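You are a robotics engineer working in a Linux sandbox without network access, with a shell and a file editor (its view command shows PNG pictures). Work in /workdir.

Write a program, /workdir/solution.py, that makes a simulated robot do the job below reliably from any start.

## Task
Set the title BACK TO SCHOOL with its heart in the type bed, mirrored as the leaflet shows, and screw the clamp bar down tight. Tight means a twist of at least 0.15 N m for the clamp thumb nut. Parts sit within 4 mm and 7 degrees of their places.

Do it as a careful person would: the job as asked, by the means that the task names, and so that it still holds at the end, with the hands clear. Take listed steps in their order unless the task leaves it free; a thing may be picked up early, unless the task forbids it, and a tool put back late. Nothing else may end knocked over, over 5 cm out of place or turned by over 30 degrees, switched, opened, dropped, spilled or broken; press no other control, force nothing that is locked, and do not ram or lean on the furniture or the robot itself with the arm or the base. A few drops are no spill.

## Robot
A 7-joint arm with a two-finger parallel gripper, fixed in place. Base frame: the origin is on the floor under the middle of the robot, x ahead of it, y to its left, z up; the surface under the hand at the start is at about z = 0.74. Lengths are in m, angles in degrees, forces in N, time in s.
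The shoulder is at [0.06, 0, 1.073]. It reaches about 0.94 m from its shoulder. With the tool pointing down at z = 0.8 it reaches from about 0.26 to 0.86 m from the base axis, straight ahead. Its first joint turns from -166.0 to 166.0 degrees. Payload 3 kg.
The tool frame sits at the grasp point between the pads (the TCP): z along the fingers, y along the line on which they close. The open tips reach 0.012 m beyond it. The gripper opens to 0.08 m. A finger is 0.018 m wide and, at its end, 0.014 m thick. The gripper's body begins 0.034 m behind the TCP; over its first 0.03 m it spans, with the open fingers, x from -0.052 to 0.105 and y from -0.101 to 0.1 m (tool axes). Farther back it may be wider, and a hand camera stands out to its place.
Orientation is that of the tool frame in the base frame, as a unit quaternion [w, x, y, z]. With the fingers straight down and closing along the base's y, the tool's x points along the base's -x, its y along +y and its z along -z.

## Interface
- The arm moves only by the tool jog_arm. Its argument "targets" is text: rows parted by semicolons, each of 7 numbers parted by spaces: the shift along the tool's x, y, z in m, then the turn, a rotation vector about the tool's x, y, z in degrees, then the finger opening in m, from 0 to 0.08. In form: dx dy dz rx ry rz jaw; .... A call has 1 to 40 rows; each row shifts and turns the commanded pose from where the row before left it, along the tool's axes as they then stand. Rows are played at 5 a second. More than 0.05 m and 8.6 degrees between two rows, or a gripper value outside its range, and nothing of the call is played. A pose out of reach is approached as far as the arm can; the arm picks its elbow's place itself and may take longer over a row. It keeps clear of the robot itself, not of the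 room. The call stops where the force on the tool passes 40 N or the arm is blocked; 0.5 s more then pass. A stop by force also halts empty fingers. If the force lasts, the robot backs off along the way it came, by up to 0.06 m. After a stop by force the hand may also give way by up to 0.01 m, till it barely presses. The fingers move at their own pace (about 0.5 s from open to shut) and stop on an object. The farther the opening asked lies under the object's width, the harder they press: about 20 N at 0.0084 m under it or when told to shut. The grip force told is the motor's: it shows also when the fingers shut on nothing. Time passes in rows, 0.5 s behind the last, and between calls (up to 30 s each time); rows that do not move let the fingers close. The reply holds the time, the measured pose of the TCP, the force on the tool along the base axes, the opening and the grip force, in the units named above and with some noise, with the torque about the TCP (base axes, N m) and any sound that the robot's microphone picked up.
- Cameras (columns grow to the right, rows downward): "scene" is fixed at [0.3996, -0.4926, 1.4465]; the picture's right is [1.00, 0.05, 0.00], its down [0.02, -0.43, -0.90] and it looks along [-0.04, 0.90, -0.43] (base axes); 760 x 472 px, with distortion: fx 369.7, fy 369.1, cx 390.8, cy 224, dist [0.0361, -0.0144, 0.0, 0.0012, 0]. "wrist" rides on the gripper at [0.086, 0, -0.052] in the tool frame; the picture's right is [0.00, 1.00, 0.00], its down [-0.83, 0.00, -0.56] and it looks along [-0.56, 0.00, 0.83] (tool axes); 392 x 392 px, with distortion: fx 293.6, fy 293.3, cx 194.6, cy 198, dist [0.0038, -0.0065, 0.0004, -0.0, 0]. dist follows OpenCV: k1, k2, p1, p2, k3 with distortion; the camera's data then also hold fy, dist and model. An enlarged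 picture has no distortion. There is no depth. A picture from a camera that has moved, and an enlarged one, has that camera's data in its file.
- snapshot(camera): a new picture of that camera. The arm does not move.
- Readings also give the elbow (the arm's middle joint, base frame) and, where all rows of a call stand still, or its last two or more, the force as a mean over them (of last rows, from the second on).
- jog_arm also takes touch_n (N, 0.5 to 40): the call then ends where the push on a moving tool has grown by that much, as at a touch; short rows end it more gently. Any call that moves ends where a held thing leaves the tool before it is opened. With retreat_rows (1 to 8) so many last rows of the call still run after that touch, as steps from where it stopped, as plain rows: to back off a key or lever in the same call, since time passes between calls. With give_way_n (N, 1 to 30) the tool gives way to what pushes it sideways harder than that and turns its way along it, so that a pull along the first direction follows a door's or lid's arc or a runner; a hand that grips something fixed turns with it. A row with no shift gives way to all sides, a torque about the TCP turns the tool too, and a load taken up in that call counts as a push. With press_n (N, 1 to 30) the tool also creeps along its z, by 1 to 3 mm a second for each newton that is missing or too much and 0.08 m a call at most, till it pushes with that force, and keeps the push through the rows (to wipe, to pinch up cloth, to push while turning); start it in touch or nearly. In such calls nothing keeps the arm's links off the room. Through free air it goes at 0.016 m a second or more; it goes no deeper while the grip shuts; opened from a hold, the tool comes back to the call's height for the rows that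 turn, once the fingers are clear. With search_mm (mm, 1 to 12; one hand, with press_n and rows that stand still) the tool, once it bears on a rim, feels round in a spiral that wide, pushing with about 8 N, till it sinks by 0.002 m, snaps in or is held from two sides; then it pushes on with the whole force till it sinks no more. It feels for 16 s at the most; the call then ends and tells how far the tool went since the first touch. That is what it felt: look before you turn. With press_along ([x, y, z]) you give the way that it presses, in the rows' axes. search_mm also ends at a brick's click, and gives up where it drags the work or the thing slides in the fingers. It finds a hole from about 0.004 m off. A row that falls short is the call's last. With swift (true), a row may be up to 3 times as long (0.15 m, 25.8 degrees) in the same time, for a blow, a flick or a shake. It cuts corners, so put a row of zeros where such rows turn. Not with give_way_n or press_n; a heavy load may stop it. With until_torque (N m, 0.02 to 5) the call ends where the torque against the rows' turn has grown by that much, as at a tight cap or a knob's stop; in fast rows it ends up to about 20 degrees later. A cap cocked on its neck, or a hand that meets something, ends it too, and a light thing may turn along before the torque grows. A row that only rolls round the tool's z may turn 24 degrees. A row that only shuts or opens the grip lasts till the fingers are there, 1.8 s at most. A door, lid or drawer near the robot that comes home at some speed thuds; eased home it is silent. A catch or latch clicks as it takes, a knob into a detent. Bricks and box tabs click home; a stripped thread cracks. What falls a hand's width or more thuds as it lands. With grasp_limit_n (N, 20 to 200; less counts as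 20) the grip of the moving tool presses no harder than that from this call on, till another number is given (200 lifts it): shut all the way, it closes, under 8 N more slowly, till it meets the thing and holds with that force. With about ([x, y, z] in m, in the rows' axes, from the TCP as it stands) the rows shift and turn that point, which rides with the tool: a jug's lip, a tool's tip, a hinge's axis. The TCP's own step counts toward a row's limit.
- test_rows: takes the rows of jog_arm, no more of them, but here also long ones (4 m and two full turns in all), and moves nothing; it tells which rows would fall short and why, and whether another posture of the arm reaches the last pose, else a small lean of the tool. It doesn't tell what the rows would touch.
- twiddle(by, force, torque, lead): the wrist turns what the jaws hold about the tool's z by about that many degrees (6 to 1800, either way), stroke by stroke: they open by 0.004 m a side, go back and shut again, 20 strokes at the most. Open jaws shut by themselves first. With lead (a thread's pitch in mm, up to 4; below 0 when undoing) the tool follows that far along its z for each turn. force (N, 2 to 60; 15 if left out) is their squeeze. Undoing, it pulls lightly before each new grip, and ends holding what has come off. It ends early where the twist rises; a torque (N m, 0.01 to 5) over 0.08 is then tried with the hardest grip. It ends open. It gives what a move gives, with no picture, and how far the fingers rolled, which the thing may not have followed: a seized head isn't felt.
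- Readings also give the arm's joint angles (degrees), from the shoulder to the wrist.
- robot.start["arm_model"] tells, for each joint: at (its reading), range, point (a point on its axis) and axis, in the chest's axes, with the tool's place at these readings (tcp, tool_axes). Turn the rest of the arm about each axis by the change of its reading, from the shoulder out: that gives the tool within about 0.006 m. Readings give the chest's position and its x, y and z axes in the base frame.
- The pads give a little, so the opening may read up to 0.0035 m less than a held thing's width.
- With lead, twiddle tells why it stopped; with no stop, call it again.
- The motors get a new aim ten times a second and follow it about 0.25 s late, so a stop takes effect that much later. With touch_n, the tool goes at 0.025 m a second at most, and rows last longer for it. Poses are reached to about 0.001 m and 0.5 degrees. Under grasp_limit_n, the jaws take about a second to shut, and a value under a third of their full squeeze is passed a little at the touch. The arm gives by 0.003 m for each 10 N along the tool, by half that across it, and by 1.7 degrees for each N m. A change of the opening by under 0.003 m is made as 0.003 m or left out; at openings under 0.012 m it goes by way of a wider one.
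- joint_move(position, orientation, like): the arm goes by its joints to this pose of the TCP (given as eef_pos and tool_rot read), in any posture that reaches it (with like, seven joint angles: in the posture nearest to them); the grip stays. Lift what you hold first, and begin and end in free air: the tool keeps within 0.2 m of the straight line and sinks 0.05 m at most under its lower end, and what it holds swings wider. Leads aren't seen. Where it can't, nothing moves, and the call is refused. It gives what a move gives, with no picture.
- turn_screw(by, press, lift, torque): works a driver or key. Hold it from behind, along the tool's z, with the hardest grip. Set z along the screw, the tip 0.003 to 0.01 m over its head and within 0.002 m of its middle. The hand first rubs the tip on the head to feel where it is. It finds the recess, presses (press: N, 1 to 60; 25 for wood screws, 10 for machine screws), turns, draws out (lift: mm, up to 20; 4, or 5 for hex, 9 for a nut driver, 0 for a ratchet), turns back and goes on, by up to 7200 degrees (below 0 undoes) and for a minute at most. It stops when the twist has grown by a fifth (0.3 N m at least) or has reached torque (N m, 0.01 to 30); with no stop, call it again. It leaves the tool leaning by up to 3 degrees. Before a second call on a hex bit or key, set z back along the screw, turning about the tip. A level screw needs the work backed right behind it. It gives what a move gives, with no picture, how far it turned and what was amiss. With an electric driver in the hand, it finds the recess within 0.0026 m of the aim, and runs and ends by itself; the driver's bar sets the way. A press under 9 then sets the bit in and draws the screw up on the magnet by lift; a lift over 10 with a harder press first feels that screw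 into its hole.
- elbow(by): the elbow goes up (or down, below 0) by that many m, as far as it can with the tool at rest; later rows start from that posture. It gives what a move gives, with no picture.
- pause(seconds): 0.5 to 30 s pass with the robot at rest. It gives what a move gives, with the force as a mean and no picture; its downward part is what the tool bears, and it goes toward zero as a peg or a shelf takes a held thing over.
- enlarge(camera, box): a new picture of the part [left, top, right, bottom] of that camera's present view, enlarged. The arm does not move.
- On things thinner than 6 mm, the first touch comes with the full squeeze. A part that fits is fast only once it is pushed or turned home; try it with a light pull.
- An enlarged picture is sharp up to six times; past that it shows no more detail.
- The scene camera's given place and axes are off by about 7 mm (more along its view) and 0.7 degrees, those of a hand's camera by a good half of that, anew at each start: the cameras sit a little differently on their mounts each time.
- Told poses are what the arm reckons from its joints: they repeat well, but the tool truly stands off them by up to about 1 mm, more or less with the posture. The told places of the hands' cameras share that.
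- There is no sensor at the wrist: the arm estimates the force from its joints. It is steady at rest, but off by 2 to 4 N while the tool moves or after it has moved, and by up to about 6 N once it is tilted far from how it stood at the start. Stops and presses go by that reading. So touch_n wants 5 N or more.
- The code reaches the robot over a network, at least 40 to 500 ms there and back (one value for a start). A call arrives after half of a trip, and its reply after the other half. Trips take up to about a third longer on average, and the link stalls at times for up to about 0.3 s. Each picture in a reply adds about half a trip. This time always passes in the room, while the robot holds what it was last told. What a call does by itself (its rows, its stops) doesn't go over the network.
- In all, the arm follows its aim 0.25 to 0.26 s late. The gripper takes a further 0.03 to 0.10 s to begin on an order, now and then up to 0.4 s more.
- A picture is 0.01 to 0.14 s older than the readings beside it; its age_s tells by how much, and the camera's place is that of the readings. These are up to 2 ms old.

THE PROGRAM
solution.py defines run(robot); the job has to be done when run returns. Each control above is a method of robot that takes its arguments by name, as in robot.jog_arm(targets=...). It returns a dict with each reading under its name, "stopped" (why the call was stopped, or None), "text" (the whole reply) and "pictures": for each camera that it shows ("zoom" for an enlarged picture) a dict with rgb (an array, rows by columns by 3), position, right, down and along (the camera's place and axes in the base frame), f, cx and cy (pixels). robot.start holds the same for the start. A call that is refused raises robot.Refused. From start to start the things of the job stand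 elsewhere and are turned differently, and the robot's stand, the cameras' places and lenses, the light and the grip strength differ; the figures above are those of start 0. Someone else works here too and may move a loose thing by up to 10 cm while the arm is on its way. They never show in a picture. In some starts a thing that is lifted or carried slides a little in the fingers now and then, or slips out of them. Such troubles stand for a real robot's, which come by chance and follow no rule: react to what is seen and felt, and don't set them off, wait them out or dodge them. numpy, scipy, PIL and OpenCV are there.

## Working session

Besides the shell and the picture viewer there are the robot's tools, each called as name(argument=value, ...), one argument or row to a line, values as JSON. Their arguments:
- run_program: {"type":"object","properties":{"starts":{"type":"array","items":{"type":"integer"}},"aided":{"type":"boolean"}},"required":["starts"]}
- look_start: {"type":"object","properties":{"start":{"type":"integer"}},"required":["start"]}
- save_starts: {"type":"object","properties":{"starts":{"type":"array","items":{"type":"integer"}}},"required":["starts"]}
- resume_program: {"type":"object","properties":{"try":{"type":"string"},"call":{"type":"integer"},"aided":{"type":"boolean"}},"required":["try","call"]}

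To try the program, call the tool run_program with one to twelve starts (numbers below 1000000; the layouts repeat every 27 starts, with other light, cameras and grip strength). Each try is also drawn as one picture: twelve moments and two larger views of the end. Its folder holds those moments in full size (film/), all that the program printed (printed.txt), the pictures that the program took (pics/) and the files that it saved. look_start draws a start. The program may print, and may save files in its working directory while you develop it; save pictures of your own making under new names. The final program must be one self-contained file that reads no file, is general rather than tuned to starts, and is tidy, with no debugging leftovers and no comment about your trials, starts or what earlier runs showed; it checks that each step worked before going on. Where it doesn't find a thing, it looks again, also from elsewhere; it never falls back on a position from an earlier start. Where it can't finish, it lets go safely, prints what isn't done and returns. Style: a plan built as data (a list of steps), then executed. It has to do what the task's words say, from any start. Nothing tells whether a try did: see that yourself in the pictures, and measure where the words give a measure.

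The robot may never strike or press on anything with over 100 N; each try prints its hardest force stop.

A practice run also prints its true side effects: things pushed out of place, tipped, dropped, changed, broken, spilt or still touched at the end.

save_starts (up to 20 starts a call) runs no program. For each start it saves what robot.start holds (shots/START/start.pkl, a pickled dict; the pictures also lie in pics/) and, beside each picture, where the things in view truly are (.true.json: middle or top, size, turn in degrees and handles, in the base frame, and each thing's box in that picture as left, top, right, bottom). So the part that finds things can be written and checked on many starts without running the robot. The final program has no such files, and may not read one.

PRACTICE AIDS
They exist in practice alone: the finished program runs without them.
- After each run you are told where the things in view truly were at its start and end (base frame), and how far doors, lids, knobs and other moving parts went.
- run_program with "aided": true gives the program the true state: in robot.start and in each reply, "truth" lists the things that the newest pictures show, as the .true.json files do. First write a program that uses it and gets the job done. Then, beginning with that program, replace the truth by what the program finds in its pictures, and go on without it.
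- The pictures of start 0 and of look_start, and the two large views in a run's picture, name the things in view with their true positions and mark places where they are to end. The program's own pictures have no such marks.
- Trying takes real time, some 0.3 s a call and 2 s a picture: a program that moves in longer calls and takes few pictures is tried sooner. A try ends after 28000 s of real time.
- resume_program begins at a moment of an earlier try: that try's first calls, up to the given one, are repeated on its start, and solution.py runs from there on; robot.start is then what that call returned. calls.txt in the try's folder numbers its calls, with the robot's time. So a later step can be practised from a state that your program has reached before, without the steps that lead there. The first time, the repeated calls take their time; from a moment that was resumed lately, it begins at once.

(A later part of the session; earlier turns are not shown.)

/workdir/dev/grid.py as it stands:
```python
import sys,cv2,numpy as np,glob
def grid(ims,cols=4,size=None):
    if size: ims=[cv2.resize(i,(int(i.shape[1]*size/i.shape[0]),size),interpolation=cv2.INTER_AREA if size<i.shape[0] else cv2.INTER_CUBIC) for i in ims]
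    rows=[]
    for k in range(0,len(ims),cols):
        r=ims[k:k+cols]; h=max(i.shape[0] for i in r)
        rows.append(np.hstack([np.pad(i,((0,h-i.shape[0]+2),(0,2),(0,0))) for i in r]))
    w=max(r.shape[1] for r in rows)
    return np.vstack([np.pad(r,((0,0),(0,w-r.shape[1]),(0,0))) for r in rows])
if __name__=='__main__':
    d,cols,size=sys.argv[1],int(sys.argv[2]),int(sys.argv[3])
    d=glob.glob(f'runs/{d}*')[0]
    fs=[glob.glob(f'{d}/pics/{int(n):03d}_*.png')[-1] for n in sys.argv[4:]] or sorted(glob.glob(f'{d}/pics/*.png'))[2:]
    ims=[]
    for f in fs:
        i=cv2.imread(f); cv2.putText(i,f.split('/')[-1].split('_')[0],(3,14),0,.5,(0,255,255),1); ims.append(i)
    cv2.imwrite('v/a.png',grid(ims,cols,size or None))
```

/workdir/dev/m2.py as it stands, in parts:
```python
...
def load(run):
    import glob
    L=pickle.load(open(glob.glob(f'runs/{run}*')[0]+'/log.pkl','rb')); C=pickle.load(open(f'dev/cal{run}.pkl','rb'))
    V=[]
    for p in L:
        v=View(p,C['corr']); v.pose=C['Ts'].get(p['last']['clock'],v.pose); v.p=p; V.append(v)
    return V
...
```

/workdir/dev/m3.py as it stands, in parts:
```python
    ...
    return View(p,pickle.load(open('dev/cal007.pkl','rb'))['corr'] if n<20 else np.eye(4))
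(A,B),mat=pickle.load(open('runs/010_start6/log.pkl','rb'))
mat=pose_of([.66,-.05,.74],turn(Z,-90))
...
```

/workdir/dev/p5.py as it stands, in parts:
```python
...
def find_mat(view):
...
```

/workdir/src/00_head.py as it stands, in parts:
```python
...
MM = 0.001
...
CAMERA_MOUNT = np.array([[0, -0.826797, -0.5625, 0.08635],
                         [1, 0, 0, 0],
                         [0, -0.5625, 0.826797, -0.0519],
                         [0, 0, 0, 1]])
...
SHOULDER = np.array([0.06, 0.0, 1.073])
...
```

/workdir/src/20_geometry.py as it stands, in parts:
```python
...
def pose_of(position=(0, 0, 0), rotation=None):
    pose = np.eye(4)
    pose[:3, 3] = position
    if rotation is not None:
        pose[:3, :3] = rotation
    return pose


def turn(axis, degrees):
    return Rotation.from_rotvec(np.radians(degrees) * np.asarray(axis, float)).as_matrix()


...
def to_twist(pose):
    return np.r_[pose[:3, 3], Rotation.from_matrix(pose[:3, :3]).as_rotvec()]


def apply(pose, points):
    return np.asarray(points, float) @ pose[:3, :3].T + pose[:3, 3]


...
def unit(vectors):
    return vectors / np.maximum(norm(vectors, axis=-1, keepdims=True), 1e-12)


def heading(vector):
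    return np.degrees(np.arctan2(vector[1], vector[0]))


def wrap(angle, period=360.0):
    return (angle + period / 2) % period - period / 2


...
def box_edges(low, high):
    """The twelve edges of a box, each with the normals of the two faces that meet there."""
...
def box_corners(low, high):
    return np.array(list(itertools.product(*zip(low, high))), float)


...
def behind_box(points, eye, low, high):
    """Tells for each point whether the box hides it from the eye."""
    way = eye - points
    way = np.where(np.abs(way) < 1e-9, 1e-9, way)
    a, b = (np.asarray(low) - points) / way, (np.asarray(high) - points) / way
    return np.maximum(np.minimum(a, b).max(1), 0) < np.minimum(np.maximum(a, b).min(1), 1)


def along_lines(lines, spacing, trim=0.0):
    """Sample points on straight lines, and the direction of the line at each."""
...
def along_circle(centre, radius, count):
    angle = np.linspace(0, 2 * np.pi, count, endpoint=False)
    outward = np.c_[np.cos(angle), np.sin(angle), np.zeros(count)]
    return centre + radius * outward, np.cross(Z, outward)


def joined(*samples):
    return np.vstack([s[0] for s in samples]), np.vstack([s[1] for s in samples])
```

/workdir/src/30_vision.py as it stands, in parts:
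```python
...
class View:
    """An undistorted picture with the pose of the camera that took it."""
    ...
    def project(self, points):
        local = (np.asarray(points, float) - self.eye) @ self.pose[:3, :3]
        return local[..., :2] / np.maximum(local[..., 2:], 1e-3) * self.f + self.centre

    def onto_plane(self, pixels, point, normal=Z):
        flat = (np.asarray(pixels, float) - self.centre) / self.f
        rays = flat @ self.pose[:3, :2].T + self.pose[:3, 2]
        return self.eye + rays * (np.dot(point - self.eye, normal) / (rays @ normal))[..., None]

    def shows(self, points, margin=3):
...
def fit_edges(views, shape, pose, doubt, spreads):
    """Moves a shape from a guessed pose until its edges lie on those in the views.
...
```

View /workdir/v/a.png

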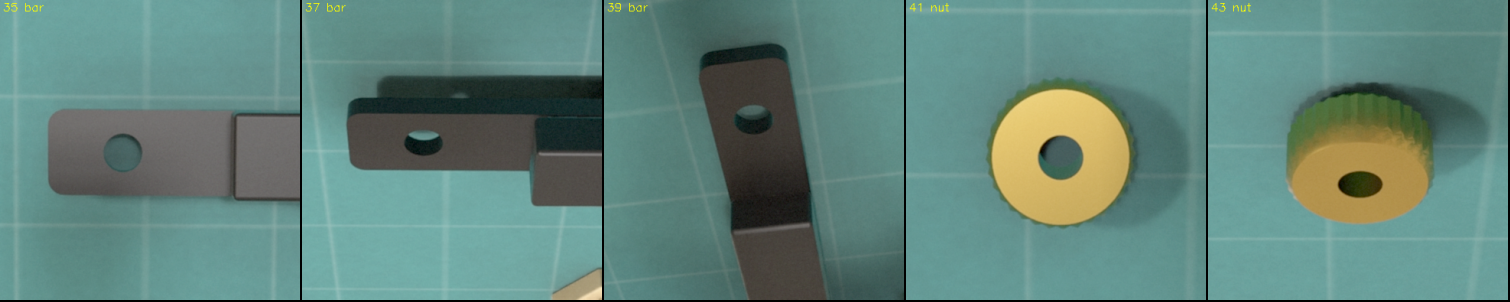

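View /workdir/v/b.png

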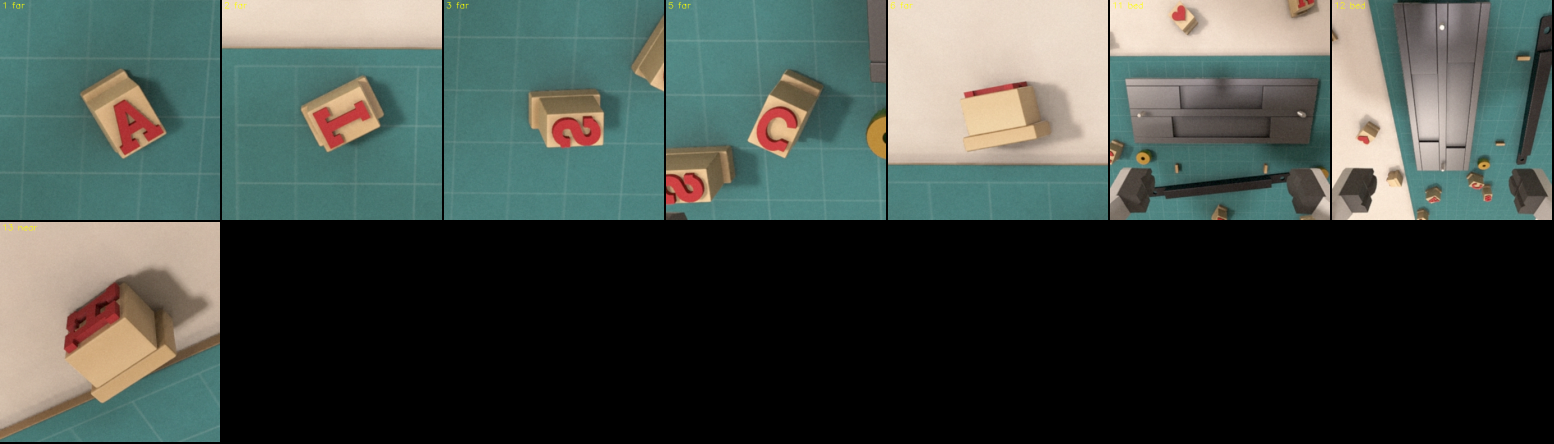

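```bash
cd /workdir && cat > dev/lay.py <<'E'
import pickle,json
for f in('00_head','20_geometry','30_vision'): exec(open(f'src/{f}.py').read())
exec(open('dev/p5.py').read())
np.set_printoptions(precision=3,suppress=True,linewidth=160)
for s in range(27):
    st=pickle.load(open(f'shots/{s}/start.pkl','rb')); t=json.load(open(f'shots/{s}/pics/000_scene.true.json'))['things']
    mat=find_mat(View(st['pictures']['scene'])); r=lambda c:np.hypot(c[0]-.06,c[1]); m=lambda c:apply(inv(mat),c)[:2].round(2); my=heading(mat[:3,0])
    bar=[o for o in t if 'bar' in o['name']][0]; c=np.array(bar['centre']); e=turn(Z,bar['yaw'])@X
    print(s,'bar r %.2f (%.2f %.2f) ang %d'%(r(c),r(c-.1*e),r(c+.1*e),wrap(bar['yaw']-heading(c-SHOULDER),180)),m(c),int(wrap(bar['yaw']-my,180)),'z',bar['foot_top_z'][0],bar['tilt'],'| bed %.2f'%r(t[0]['centre']),m(t[0]['centre']),int(wrap(t[0]['yaw']-my)),'| nut',['%.2f/%d'%(r(o['centre']),o['tilt']) for o in t if 'nut' in o['name']],'| far/side',['%s %.2f a%d t%d y%.2f'%(o['name'][7],r(o['centre']),wrap(o['yaw']-heading(o['centre']-SHOULDER),180),o['tilt'],m(o['centre'])[1]) for o in t if 'block' in o['name'] and (r(o['centre'])>.825 or o['tilt']>25)])
E
python3 dev/lay.py
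```

```text
0 bar r 0.85 (0.86 0.85) ang -87 [0.07 0.06] 1 z 0.746 0 | bed 0.70 [ 0.02 -0.1 ] -173 | nut ['0.79/0'] | far/side ['b 0.87 a87 t0 y0.07']
1 bar r 0.73 (0.75 0.73) ang 82 [0.01 0.02] 0 z 0.753 0 | bed 0.64 [ 0.01 -0.07] 0 | nut ['0.77/0'] | far/side ['b 0.85 a8 t0 y0.09', 't 0.64 a-52 t90 y-0.15']
2 bar r 0.61 (0.63 0.61) ang 85 [-0.01 -0.01] 0 z 0.753 0 | bed 0.52 [-0.01 -0.11] 0 | nut ['0.68/0'] | far/side []
3 bar r 0.77 (0.76 0.79) ang -82 [-0.01  0.05] 11 z 0.746 0 | bed 0.54 [-0.01 -0.18] 91 | nut ['0.84/0'] | far/side ['s 0.84 a-22 t0 y0.12']
4 bar r 0.68 (0.68 0.70) ang -85 [ 0.01 -0.  ] 0 z 0.753 0 | bed 0.49 [ 0.02 -0.19] 46 | nut ['0.75/0'] | far/side []
5 bar r 0.68 (0.70 0.68) ang 83 [-0.02  0.04] 0 z 0.753 0 | bed 0.48 [-0.03 -0.17] -90 | nut ['0.63/0'] | far/side ['b 0.84 a-78 t0 y0.15', 't 0.69 a-76 t90 y-0.03']
6 bar r 0.61 (0.61 0.63) ang -85 [ 0.02 -0.  ] 0 z 0.753 0 | bed 0.46 [ 0.05 -0.16] 109 | nut ['0.67/0'] | far/side []
7 bar r 0.73 (0.74 0.73) ang 86 [-0.   -0.01] 0 z 0.753 0 | bed 0.63 [-0.  -0.1] 0 | nut ['0.80/0'] | far/side ['s 0.84 a54 t0 y0.10', 'h 0.77 a-37 t90 y-0.05', 'l 0.85 a89 t0 y0.10']
8 bar r 0.73 (0.73 0.74) ang -89 [-0.03 -0.  ] 0 z 0.753 0 | bed 0.63 [-0.03 -0.1 ] 0 | nut ['0.84/0'] | far/side []
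9 bar r 0.82 (0.82 0.84) ang -85 [0.05 0.1 ] 0 z 0.746 0 | bed 0.65 [ 0.06 -0.07] 8 | nut ['0.76/0'] | far/side ['c 0.84 a-8 t0 y0.09', 'l 0.83 a-15 t0 y0.10']
10 bar r 0.68 (0.68 0.69) ang -89 [-0.    0.01] 0 z 0.753 0 | bed 0.54 [ 0.09 -0.13] 127 | nut ['0.77/0'] | far/side []
11 bar r 0.85 (0.89 0.81) ang -66 [0.14 0.13] 13 z 0.746 0 | bed 0.65 [ 0.03 -0.06] 2 | nut ['0.75/0'] | far/side []
12 bar r 0.62 (0.61 0.64) ang -80 [-0.    0.01] 0 z 0.753 0 | bed 0.45 [-0.02 -0.15] 88 | nut ['0.62/0'] | far/side []
13 bar r 0.68 (0.68 0.70) ang -85 [ 0.02 -0.02] 1 z 0.753 0 | bed 0.59 [ 0.02 -0.12] 1 | nut ['0.77/0'] | far/side []
14 bar r 0.78 (0.78 0.79) ang 88 [0.17 0.11] -7 z 0.746 0 | bed 0.59 [-0.   -0.08] 0 | nut ['0.79/0'] | far/side []
15 bar r 0.78 (0.79 0.78) ang 86 [0.   0.02] 0 z 0.753 0 | bed 0.60 [ 0.07 -0.16] 91 | nut ['0.76/0'] | far/side ['b 0.85 a56 t0 y0.08', 's 0.83 a85 t0 y0.06', 'o 0.86 a-2 t0 y0.01']
16 bar r 0.68 (0.68 0.69) ang -89 [-0.03  0.01] -1 z 0.753 0 | bed 0.51 [-0.01 -0.15] -55 | nut ['0.78/0'] | far/side []
17 bar r 0.63 (0.68 0.60) ang -68 [0.03 0.01] 14 z 0.746 2 | bed 0.52 [-0.  -0.1] 0 | nut ['0.71/0'] | far/side ['a 0.74 a-40 t90 y-0.03']
18 bar r 0.84 (0.90 0.79) ang 57 [-0.17  0.05] -14 z 0.746 0 | bed 0.58 [ 0.05 -0.17] -49 | nut ['0.84/0'] | far/side []
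19 bar r 0.74 (0.74 0.75) ang 88 [0.1  0.09] -5 z 0.746 0 | bed 0.57 [-0.02 -0.08] 0 | nut ['0.67/0'] | far/side []
20 bar r 0.68 (0.69 0.68) ang 86 [0.01 0.01] 0 z 0.753 0 | bed 0.58 [ 0.01 -0.09] 0 | nut ['0.83/0'] | far/side ['c 0.50 a29 t90 y-0.18']
21 bar r 0.70 (0.72 0.69) ang -81 [0.2  0.02] -1 z 0.746 0 | bed 0.51 [-0.02 -0.16] 5 | nut ['0.69/0'] | far/side []
22 bar r 0.70 (0.68 0.74) ang -73 [0.01 0.05] 7 z 0.746 0 | bed 0.57 [ 0.01 -0.08] 0 | nut ['0.67/0'] | far/side ['h 0.54 a39 t90 y-0.18']
23 bar r 0.69 (0.71 0.69) ang -86 [-0.16  0.09] 4 z 0.746 0 | bed 0.54 [ 0.01 -0.09] 0 | nut ['0.59/0'] | far/side []
24 bar r 0.86 (0.82 0.90) ang 65 [-0.08  0.09] -2 z 0.746 0 | bed 0.66 [-0.03 -0.1 ] 165 | nut ['0.79/0'] | far/side ['y 0.58 a-69 t90 y-0.14', 'l 0.85 a61 t0 y0.05']
25 bar r 0.66 (0.63 0.69) ang -72 [0.   0.01] 0 z 0.753 0 | bed 0.57 [ 0.   -0.08] 0 | nut ['0.70/0'] | far/side []
26 bar r 0.81 (0.81 0.82) ang -87 [0.14 0.07] -2 z 0.746 0 | bed 0.64 [-0.02 -0.1 ] 0 | nut ['0.77/0'] | far/side ['k 0.58 a-2 t90 y-0.19', 'l 0.87 a-69 t0 y0.10']
```

```bash
cd /workdir
cat > src/10_parts.py <<'E'
# --------------------------------------------------------------------------------------
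# The kit and the hand (lengths in mm; a part's frame lies in the middle of its underside)
# --------------------------------------------------------------------------------------

# The raised, mirrored letters as seen from above: outlines and holes, in tenths of a mm.
GLYPHS = {
    "A": "-26,100 -76,-62 -90,-62 -90,-100 -18,-100 -18,-62 -36,-62 -28,-36 28,-36 36,-62 18,-62 18,-100 "
         "90,-100 90,-62 76,-62 26,100 | 0,56 17,1 -17,1",
    "B": "70,100 -20,100 -38,95 -50,86 -61,72 -68,51 -68,31 -64,15 -54,1 -63,-12 -68,-24 -70,-39 -68,-56 "
         "-61,-75 -51,-87 -38,-96 -20,-100 70,-100 70,-62 52,-62 52,62 70,62 | 14,-18 14,-62 -16,-62 -24,-58 "
         "-29,-50 -30,-36 -25,-24 -15,-18 | 14,62 14,20 -13,20 -23,25 -28,34 -28,46 -23,56 -13,62",
    "C": "0,100 -24,98 -34,92 -48,81 -72,80 -72,37 -39,37 -22,55 -9,59 0,59 10,55 27,39 33,26 37,3 34,-22 "
         "26,-41 11,-55 -2,-59 -17,-57 -30,-47 -41,-30 -75,-43 -66,-65 -51,-83 -29,-96 -9,-100 8,-99 23,-95 "
         "38,-85 50,-74 68,-42 75,-8 74,15 64,52 42,81 17,97",
    "H": "-87,100 -87,62 -71,62 -71,-62 -87,-62 -87,-100 -19,-100 -19,-62 -35,-62 -35,-14 35,-14 35,-62 "
         "19,-62 19,-100 88,-100 88,-62 71,-62 71,62 88,62 88,100 19,100 19,62 35,62 35,22 -35,22 -35,62 "
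         "-19,62 -19,100",
    "K": "-85,100 -85,62 -73,62 -17,4 -71,-62 -85,-62 -85,-100 -26,-100 -26,-62 29,3 29,-62 11,-62 11,-100 "
         "85,-100 85,-62 67,-62 67,62 85,62 85,100 11,100 11,62 29,62 29,8 -26,62 -26,100",
    "L": "68,100 -5,100 -5,62 13,62 13,-62 -30,-62 -30,-25 -67,-25 -67,-100 68,-100 68,-62 50,-62 50,62 68,62",
    "O": "0,100 25,95 48,81 67,59 78,31 83,0 78,-31 67,-59 48,-81 25,-95 0,-100 -25,-95 -48,-81 -67,-59 "
         "-78,-31 -82,0 -78,31 -67,59 -48,81 -25,95 | 0,60 17,55 31,42 40,23 43,0 40,-23 31,-42 17,-55 0,-60 "
         "-17,-55 -31,-42 -40,-23 -43,0 -40,23 -31,42 -17,55",
    "S": "-8,100 -25,96 -43,83 -53,68 -65,68 -65,29 -25,29 -23,41 -19,50 -12,56 -2,60 11,58 20,47 20,39 10,29 "
         "-37,11 -51,0 -58,-11 -62,-22 -63,-45 -60,-62 -55,-73 -43,-86 -23,-97 -4,-100 23,-95 42,-82 53,-67 "
         "65,-67 65,-28 25,-28 22,-44 13,-57 4,-61 -7,-60 -17,-55 -21,-48 -22,-38 -17,-30 -9,-25 28,-11 46,1 "
         "53,10 59,24 61,53 53,76 39,90 16,99",
    "T": "80,100 -80,100 -80,38 -42,38 -42,62 -20,62 -20,-62 -38,-62 -38,-100 38,-100 38,-62 20,-62 20,62 "
         "42,62 42,38 80,38",
    "heart": "0,51 -9,66 -20,74 -33,79 -49,80 -62,78 -78,69 -91,53 -95,37 -93,23 -86,9 -76,-3 -22,-49 -11,-61 "
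             "0,-80 11,-61 22,-49 76,-3 86,9 93,23 95,37 91,53 78,69 62,78 49,80 33,79 20,74 9,66",
    "E": "70,100 -70,100 -70,40 -34,40 -34,62 14,62 14,20 -32,20 -32,-16 14,-16 14,-62 -34,-62 -34,-38 "
         "-70,-38 -70,-100 70,-100 70,-62 52,-62 52,62 70,62",
    "N": "88,100 30,100 -35,-30 -35,62 -19,62 -19,100 -87,100 -87,62 -71,62 -71,-100 -35,-100 35,30 35,-62 "
         "19,-62 19,-100 88,-100 88,-62 71,-62 71,62 88,62",
}
SIDE_BEARING = 1.25
FOOT_HALF, FOOT_TOP, BODY_HALF, BODY_TOP, GLYPH_TOP = 15.0, 5.0, 12.0, 21.0, 23.0

BED_HALF, BED_TOP, POCKET_FLOOR, POCKET_HALF = (125.0, 46.0), 16.5, 12.0, 15.5
POCKETS = {"long": (21.0, 68.0), "short": (-21.0, 55.0)}  # y of the middle line, half the length
STUD_X, STUD_RADIUS, STUD_TOP = 106.0, 3.0, 30.0
BAR_HALF, TAB_TOP, BACK_HALF, BAR_TOP, HOLE_RADIUS = (120.0, 8.0), 4.0, 86.0, 13.0, 3.5
NUT_RADIUS, NUT_FACE, NUT_BORE, NUT_TOP = 11.0, 10.0, 3.28, 11.0

# Edges of a fingertip that the hand camera sees; y counts outward from the pad.
FINGER_LINES = [((8.53, 9.40, 9.80), (8.41, 9.43, -3.85)), ((7.98, 13.95, 10.28), (8.53, 9.40, 9.80)),
                ((8.53, 9.40, 9.80), (8.66, 0.81, 9.31)), ((8.57, 8.03, -5.77), (-9.28, 7.96, -5.87)),
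                ((-8.56, 7.59, -5.79), (-8.71, -0.01, -5.51)), ((8.42, 14.31, 8.39), (8.44, 14.39, -5.79)),
                ((-9.28, 7.96, -5.87), (-10.18, 14.02, -16.40))]
FINGER_BOXES = [((-9, 0, -6), (9, 14.4, 11.5)), ((-11.5, 7.5, -19), (11.5, 22, -6)),
                ((-11.5, 12, -34), (11.5, 28, -19))]
HAND_BOXES = [((-20, -101, -100), (20, 101, -34)), ((-52, -17, -92), (-20, 17, -43)),
              ((20, -15, -100), (107, 15, -58)), ((76, -15, -58), (100, 15, -44)),
              ((-60, -60, -260), (60, 60, -100))]


E
cat > src/40_shapes.py <<'E'
# --------------------------------------------------------------------------------------
# Shapes: the solid boxes of each thing, and the edges that an eye sees of it
# --------------------------------------------------------------------------------------


class Shape:
    name = "thing"
    bevel = 0.15 * MM

    def __init__(self, boxes):
        self.boxes = np.array(boxes, float) * MM
        self.corners = np.vstack([box_corners(*box) for box in self.boxes])
        self.middle = (self.corners.min(0) + self.corners.max(0)) / 2

    def box_lines(self, boxes, eye):
        return [ends - self.bevel * (a + b) for box in boxes for ends, a, b in box_edges(*box)
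                if max(unit(eye - ends[0]) @ a, unit(eye - ends[0]) @ b) > 0.05]

    @staticmethod
    def unhidden(samples, boxes, eye):
        points, tangents = samples
        hidden = np.any([behind_box(points, eye, low + 0.3 * MM, high - 0.3 * MM) for low, high in boxes], axis=0)
        return points[~hidden], tangents[~hidden]


def cylinder_sides(centre, radius, low, high, eye):
    aside = radius * unit(np.cross(Z, eye - centre))
    return [(centre + side * aside + low * Z, centre + side * aside + high * Z) for side in (-1, 1)]


class Block(Shape):
    def __init__(self, name):
        self.name = name
        self.loops = [np.array([[*map(int, pair.split(",")), 0] for pair in loop.split()]) * 0.1 * MM
                      for loop in GLYPHS[name].split("|")]
        inked = np.ptp(self.loops[0][:, 0]) / 2 / MM
        half = inked + SIDE_BEARING
        self.width = 2 * half * MM
        super().__init__([((-half, -FOOT_HALF, 0), (half, FOOT_HALF, FOOT_TOP)),
                          ((-half, -BODY_HALF, FOOT_TOP), (half, BODY_HALF, BODY_TOP)),
                          ((-inked, -10, BODY_TOP), (inked, 10, GLYPH_TOP))])
        self.ink = cv2.fillPoly(np.zeros((301, 301), np.uint8), [self._cells(loop) for loop in self.loops], 1)
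        lines = [line for loop in self.loops for line in zip(loop, np.roll(loop, -1, axis=0))]
        self.rim, self.rim_way = along_lines(lines, 0.8 * MM, 0.2 * MM)
        normals = np.cross(self.rim_way, Z)
        self.outward = np.where(self._inked(self.rim + 0.3 * MM * normals)[:, None], -normals, normals)

    @staticmethod
    def _cells(points):
        return np.clip(np.round(points[:, :2] / (0.1 * MM)) + 150, 0, 300).astype(np.int32)

    def _inked(self, points):
        cells = self._cells(points)
        return self.ink[cells[:, 1], cells[:, 0]] > 0

    def glyph_edges(self, eye):
        """Where red meets wood: at the foot of the walls that face the eye, else at their top."""
        way = eye - self.rim - BODY_TOP * MM * Z
        slope = way / np.maximum(way[:, 2:], 1e-4)
        facing = ((slope * self.outward).sum(1) > 0)[:, None]
        seen = unit(way)[:, 2] > 0.1
        for rise in (0.7, 1.4, 2.0):
            seen &= ~self._inked(self.rim + MM * (0.4 * self.outward + np.where(facing, rise, -rise) * slope))
        points = self.rim + np.where(facing, BODY_TOP, GLYPH_TOP) * MM * Z
        return points[seen], self.rim_way[seen]

    def edges(self, eye):
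        wood = along_lines(self.box_lines(self.boxes[:2], eye), 1.2 * MM, MM)
        return joined(self.glyph_edges(eye), self.unhidden(wood, self.boxes, eye))


class Bed(Shape):
    name = "bed"

    def __init__(self):
        x, y = BED_HALF
        studs = [((at - STUD_RADIUS, -STUD_RADIUS, BED_TOP), (at + STUD_RADIUS, STUD_RADIUS, STUD_TOP))
                 for at in (-STUD_X, STUD_X)]
        super().__init__([((-x, -y, 0), (x, y, BED_TOP))] + studs)
        self.seams = []
        for (middle, half), side in itertools.product(POCKETS.values(), (-1, 1)):
            wall, top = middle + side * POCKET_HALF, BED_TOP - 0.15
            self.seams += [((-x, wall, top), (x, wall, top)),
                           ((side * half, middle - POCKET_HALF, top), (side * half, middle + POCKET_HALF, top))]

    def edges(self, eye):
        lines = self.box_lines(self.boxes[:1], eye) + list(np.multiply(self.seams, MM))
        samples = [self.unhidden(along_lines(lines, 3 * MM, 2 * MM), self.boxes[1:], eye)]
        for foot in np.outer((-STUD_X, STUD_X), MM * X):
            sides = cylinder_sides(foot, STUD_RADIUS * MM, BED_TOP * MM, STUD_TOP * MM, eye)
            samples += [along_lines(sides, 1.5 * MM, MM),
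                        along_circle(foot + STUD_TOP * MM * Z, (STUD_RADIUS - 0.5) * MM, 12)]
        return joined(*samples)


class Bar(Shape):
    name = "bar"

    def __init__(self):
        x, y = BAR_HALF
        super().__init__([((-x, -y, 0), (x, y, TAB_TOP)), ((-BACK_HALF, -y, 0), (BACK_HALF, y, BAR_TOP))])

    def edges(self, eye):
        points, tangents = along_lines(self.box_lines(self.boxes[:1], eye), 2 * MM, 2 * MM)
        on_tab = np.abs(points[:, 0]) > BACK_HALF * MM
        holes = [along_circle(np.array([at, 0, TAB_TOP]) * MM, HOLE_RADIUS * MM, 16) for at in (-STUD_X, STUD_X)]
        back = along_lines(self.box_lines(self.boxes[1:], eye), 2.5 * MM, MM)
        return self.unhidden(joined((points[on_tab], tangents[on_tab]), back, *holes), self.boxes, eye)


class Nut(Shape):
    name = "nut"

    def __init__(self):
        super().__init__([((-NUT_RADIUS, -NUT_RADIUS, 0), (NUT_RADIUS, NUT_RADIUS, NUT_TOP))])
        self.corners = np.vstack([along_circle(z * MM * Z, NUT_RADIUS * MM, 16)[0] for z in (0, NUT_TOP)])

    def edges(self, eye):
        top = NUT_TOP * MM * Z
        points, tangents = along_circle(0.8 * MM * Z, (NUT_RADIUS - 0.15) * MM, 48)
        near = unit(points) @ unit(eye - points) > 0.15
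        sides = cylinder_sides(np.zeros(3), (NUT_RADIUS - 0.1) * MM, MM, (NUT_TOP - 1) * MM, eye)
        return joined(along_circle(top, NUT_FACE * MM, 48), along_circle(top, NUT_BORE * MM, 32),
                      (points[near], tangents[near]), along_lines(sides, MM, 0.5 * MM))


class Fingers:
    def __init__(self, opening):
        self.lines = [(np.multiply(line, MM) + opening / 2 * Y) * [1, side, 1]
                      for line in FINGER_LINES for side in (-1, 1)]

    def edges(self, _eye):
        return along_lines(self.lines, 0.7 * MM, 1.3 * MM)


def finger_boxes(opening):
    return [np.sort((np.multiply(box, MM) + opening / 2 * Y) * [1, side, 1], axis=0)
            for box in FINGER_BOXES for side in (-1, 1)]


BLOCKS = {name: Block(name) for name in GLYPHS}
BED, BAR, NUT = Bed(), Bar(), Nut()


E
cat > dev/lib.py <<'E'
import sys,glob,pickle,json,time
sys.path.insert(0,'dev')
from grid import grid
for _f in sorted(glob.glob('src/*.py')): exec(compile(open(_f).read(),_f,'exec'))
np.set_printoptions(precision=2,suppress=True,linewidth=170)
def md(T): return to_twist(T)*[1e3,1e3,1e3,57.296,57.296,57.296]
def draw(v,items,k=2,gam=.7):
    im=cv2.resize((255*(v.rgb[:,:,::-1]/255.)**gam).astype('u1'),None,fx=k,fy=k,interpolation=cv2.INTER_CUBIC)
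    for sh,T in items:
        P=apply(T,sh.edges(apply(inv(T),v.eye))[0]); P=P[v.shows(P)]
        for u in v.project(P): cv2.circle(im,tuple(int(round(c)) for c in (u+.5)*k-.5),1 if k>1 else 0,(0,255,0),-1)
    return im
def loadlog(run): return pickle.load(open(glob.glob(f'runs/{run}*')[0]+'/log.pkl','rb'))
E
cat > dev/t1.py <<'E'
exec(open('dev/lib.py').read())
def calib(L):
    views=[]
    for p in L:
        if p['tag']=='fing' and p['f']>400 and (p['last']['opening']<.005 or p['last']['opening']>.075):
            v=View(p); v.pose=CAMERA_MOUNT; v.o=p['last']['opening']; views.append(v)
    return views
for run in ('006','007','009_start21','009_start22','009_start24'):
    L=loadlog(run); views=calib(L)
    op=[v for v in views if v.o>.07][:2]; cl=[v for v in views if v.o<.01][:1]
    T,s=fit_edges(op,Fingers(op[0].o),CAMERA_MOUNT@inv(CAMERA_MOUNT),[4,4,4,.5,.5,.5],[3,2,1.2,.7,.4,.2,.1])
    T2,s2=fit_edges(cl,Fingers(cl[0].o),T,[.5,.5,.5,.01,.01,.01],[.4,.2,.1])
    print(run,op[0].o,md(T),'%.2f'%s,md(T2),'%.2f'%s2)
    if run<'009': print('   grid',md(CAMERA_MOUNT@inv(CAMERA_MOUNT@pickle.load(open(f'dev/cal{run}.pkl','rb'))['corr'])))
E
python3 dev/t1.py
```

```text
006 0.0801 [ 1.19 -2.21  2.54  0.18  0.07  0.23] 0.89 [ 1.34 -1.23  2.45  0.18  0.07  0.23] 0.63
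   grid [ 0.91 -2.4   2.6   0.03  0.07  0.07]
007 0.08 [0.32 1.91 1.33 0.35 0.02 0.64] 0.89 [0.47 2.93 1.2  0.35 0.02 0.64] 0.75
   grid [ 0.1   1.8   1.53  0.27 -0.12  0.49]
009_start21 0.08 [-3.45 -1.54  1.71 -1.19 -0.36  0.12] 0.42 [-3.34 -1.39  0.95 -1.18 -0.36  0.12] 0.30
009_start22 0.0799 [ 1.45  0.83 -4.83 -0.4  -0.01 -0.19] 0.87 [ 1.22  1.82 -4.74 -0.4  -0.01 -0.18] 0.62
009_start24 0.0798 [-0.06  0.06  6.49 -0.1  -0.51 -0.  ] 0.88 [-0.35  0.94  6.6  -0.1  -0.51 -0.01] 0.60
```

```bash
cd /workdir && cat > dev/t1.py <<'E'
exec(open('dev/lib.py').read())
ims=[]
for run in ('006','007','009_start21','009_start22','009_start24'):
    L=loadlog(run); op=[]
    for p in L:
        if p['tag']=='fing' and p['f']>400 and p['last']['opening']>.075:
            v=View(p); v.pose=CAMERA_MOUNT; op.append(v)
    op=op[:2]; t=time.time()
    R=[fit_edges(op,Fingers(.08),pose_of(CAMERA_MOUNT[:3,:3]@s*MM),[4,4,4,.4,.4,.4],[2,1.2,.7,.4,.2,.1]) for s in itertools.product((-3,0,3),(-3,0,3),(-3,3))]
    T,s=max(R,key=lambda r:r[1])
    print(run,md(T),np.array([r[1] for r in R]),time.time()-t)
    ims.append(draw(op[0],[(Fingers(.08),T)],1))
cv2.imwrite('v/a.png',grid(ims,5,300))
E
python3 dev/t1.py
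```

```text
006 [ 1.27 -2.21  2.49  0.17  0.06  0.22] [0.89 0.89 0.89 0.89 0.89 0.89 0.89 0.89 0.89 0.89 0.89 0.89 0.48 0.89 0.47 0.89 0.4  0.45] 0.3150482177734375
007 [0.31 1.9  1.33 0.34 0.02 0.62] [0.49 0.46 0.49 0.89 0.43 0.47 0.89 0.89 0.89 0.89 0.89 0.89 0.89 0.89 0.89 0.89 0.89 0.89] 0.3211977481842041
009_start21 [ 0.77  6.07 -4.62  0.46 -0.64 -0.11] [0.44 0.45 0.41 0.37 0.43 0.4  0.43 0.41 0.47 0.43 0.56 0.44 0.48 0.47 0.51 0.41 0.65 0.46] 0.33254551887512207
009_start22 [ 1.38  0.84 -4.78 -0.4  -0.05 -0.17] [0.44 0.47 0.87 0.46 0.87 0.58 0.87 0.44 0.87 0.52 0.87 0.6  0.87 0.48 0.87 0.51 0.87 0.59] 0.33472704887390137
009_start24 [-0.22  0.05  6.59 -0.1  -0.44 -0.01] [0.5  0.88 0.37 0.88 0.3  0.45 0.88 0.88 0.44 0.88 0.28 0.44 0.53 0.88 0.55 0.88 0.39 0.42] 0.3429074287414551
```

View /workdir/v/a.png

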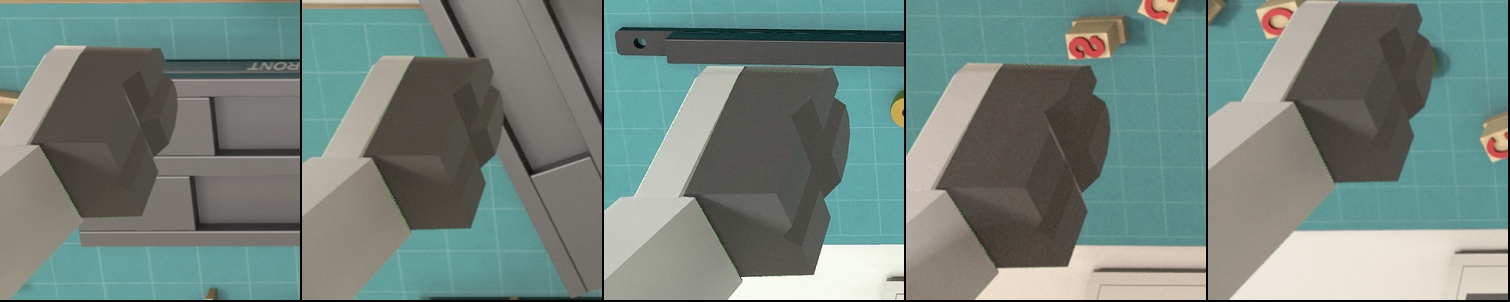

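```bash
cd /workdir
cat > dev/t2.py <<'E'
exec(open('dev/lib.py').read())
ims=[]
def pic(run,n):
    d=glob.glob(f'runs/{run}*')[0]; p=json.load(open(f'{d}/pics/{n:03d}_zoom.json')); p['rgb']=cv2.imread(f'{d}/pics/{n:03d}_zoom.png')[:,:,::-1]; return p
v=View(pic('010',3),pickle.load(open('dev/cal007.pkl','rb'))['corr']); mat=pose_of([.66,-.05,.74],turn(Z,-90))
for x in (.49,.48): print([apply(inv(mat),v.onto_plane(np.array(p),apply(mat,[x,0,0]),mat[:3,0]))*1000 for p in((45,201),(285,268))])
P=[loadlog('009_start21')[3],loadlog('009_start24')[4],loadlog('009_start22')[10],loadlog('007')[10],loadlog('009_start24')[15],loadlog('009_start22')[6]]
top=[];bot=[]
for p in P:
    v=View(p); w=v.yellowness+.12*np.log((v.smooth[...,1]+8)/200)
    top.append(v.rgb[:,:,::-1]); bot.append(cv2.applyColorMap(np.clip((w+.2)*255/.8,0,255).astype('u1'),cv2.COLORMAP_TURBO))
    teal=v.redness<-.15; tab=(~teal)&(v.smooth[...,1]>100)
    print('mat',np.percentile(w[teal],[5,50,95]),'table',np.percentile(w[tab],[5,25,50,75,95]))
cv2.imwrite('v/a.png',grid(top+bot,6,290))
E
python3 dev/t2.py
```

```text
[array([ 490.  , -136.19,   64.69]), array([490.  , 122.42,  74.69])]
[array([ 480.  , -133.07,   74.38]), array([480.  , 113.61,  83.92])]
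mat [-0.06 -0.03 -0.01] table [-0.07  0.03  0.03  0.07  0.12]
mat [-0.08 -0.04 -0.02] table [0.04 0.07 0.08 0.09 0.1 ]
mat [-0.07 -0.05 -0.02] table [0.06 0.1  0.1  0.11 0.12]
mat [-0.05  0.01  0.03] table [0.1  0.12 0.14 0.15 0.16]
mat [-0.06 -0.04 -0.02] table [0.08 0.09 0.1  0.11 0.33]
mat [-0.05 -0.03 -0.01] table [0.07 0.1  0.11 0.11 0.29]
```

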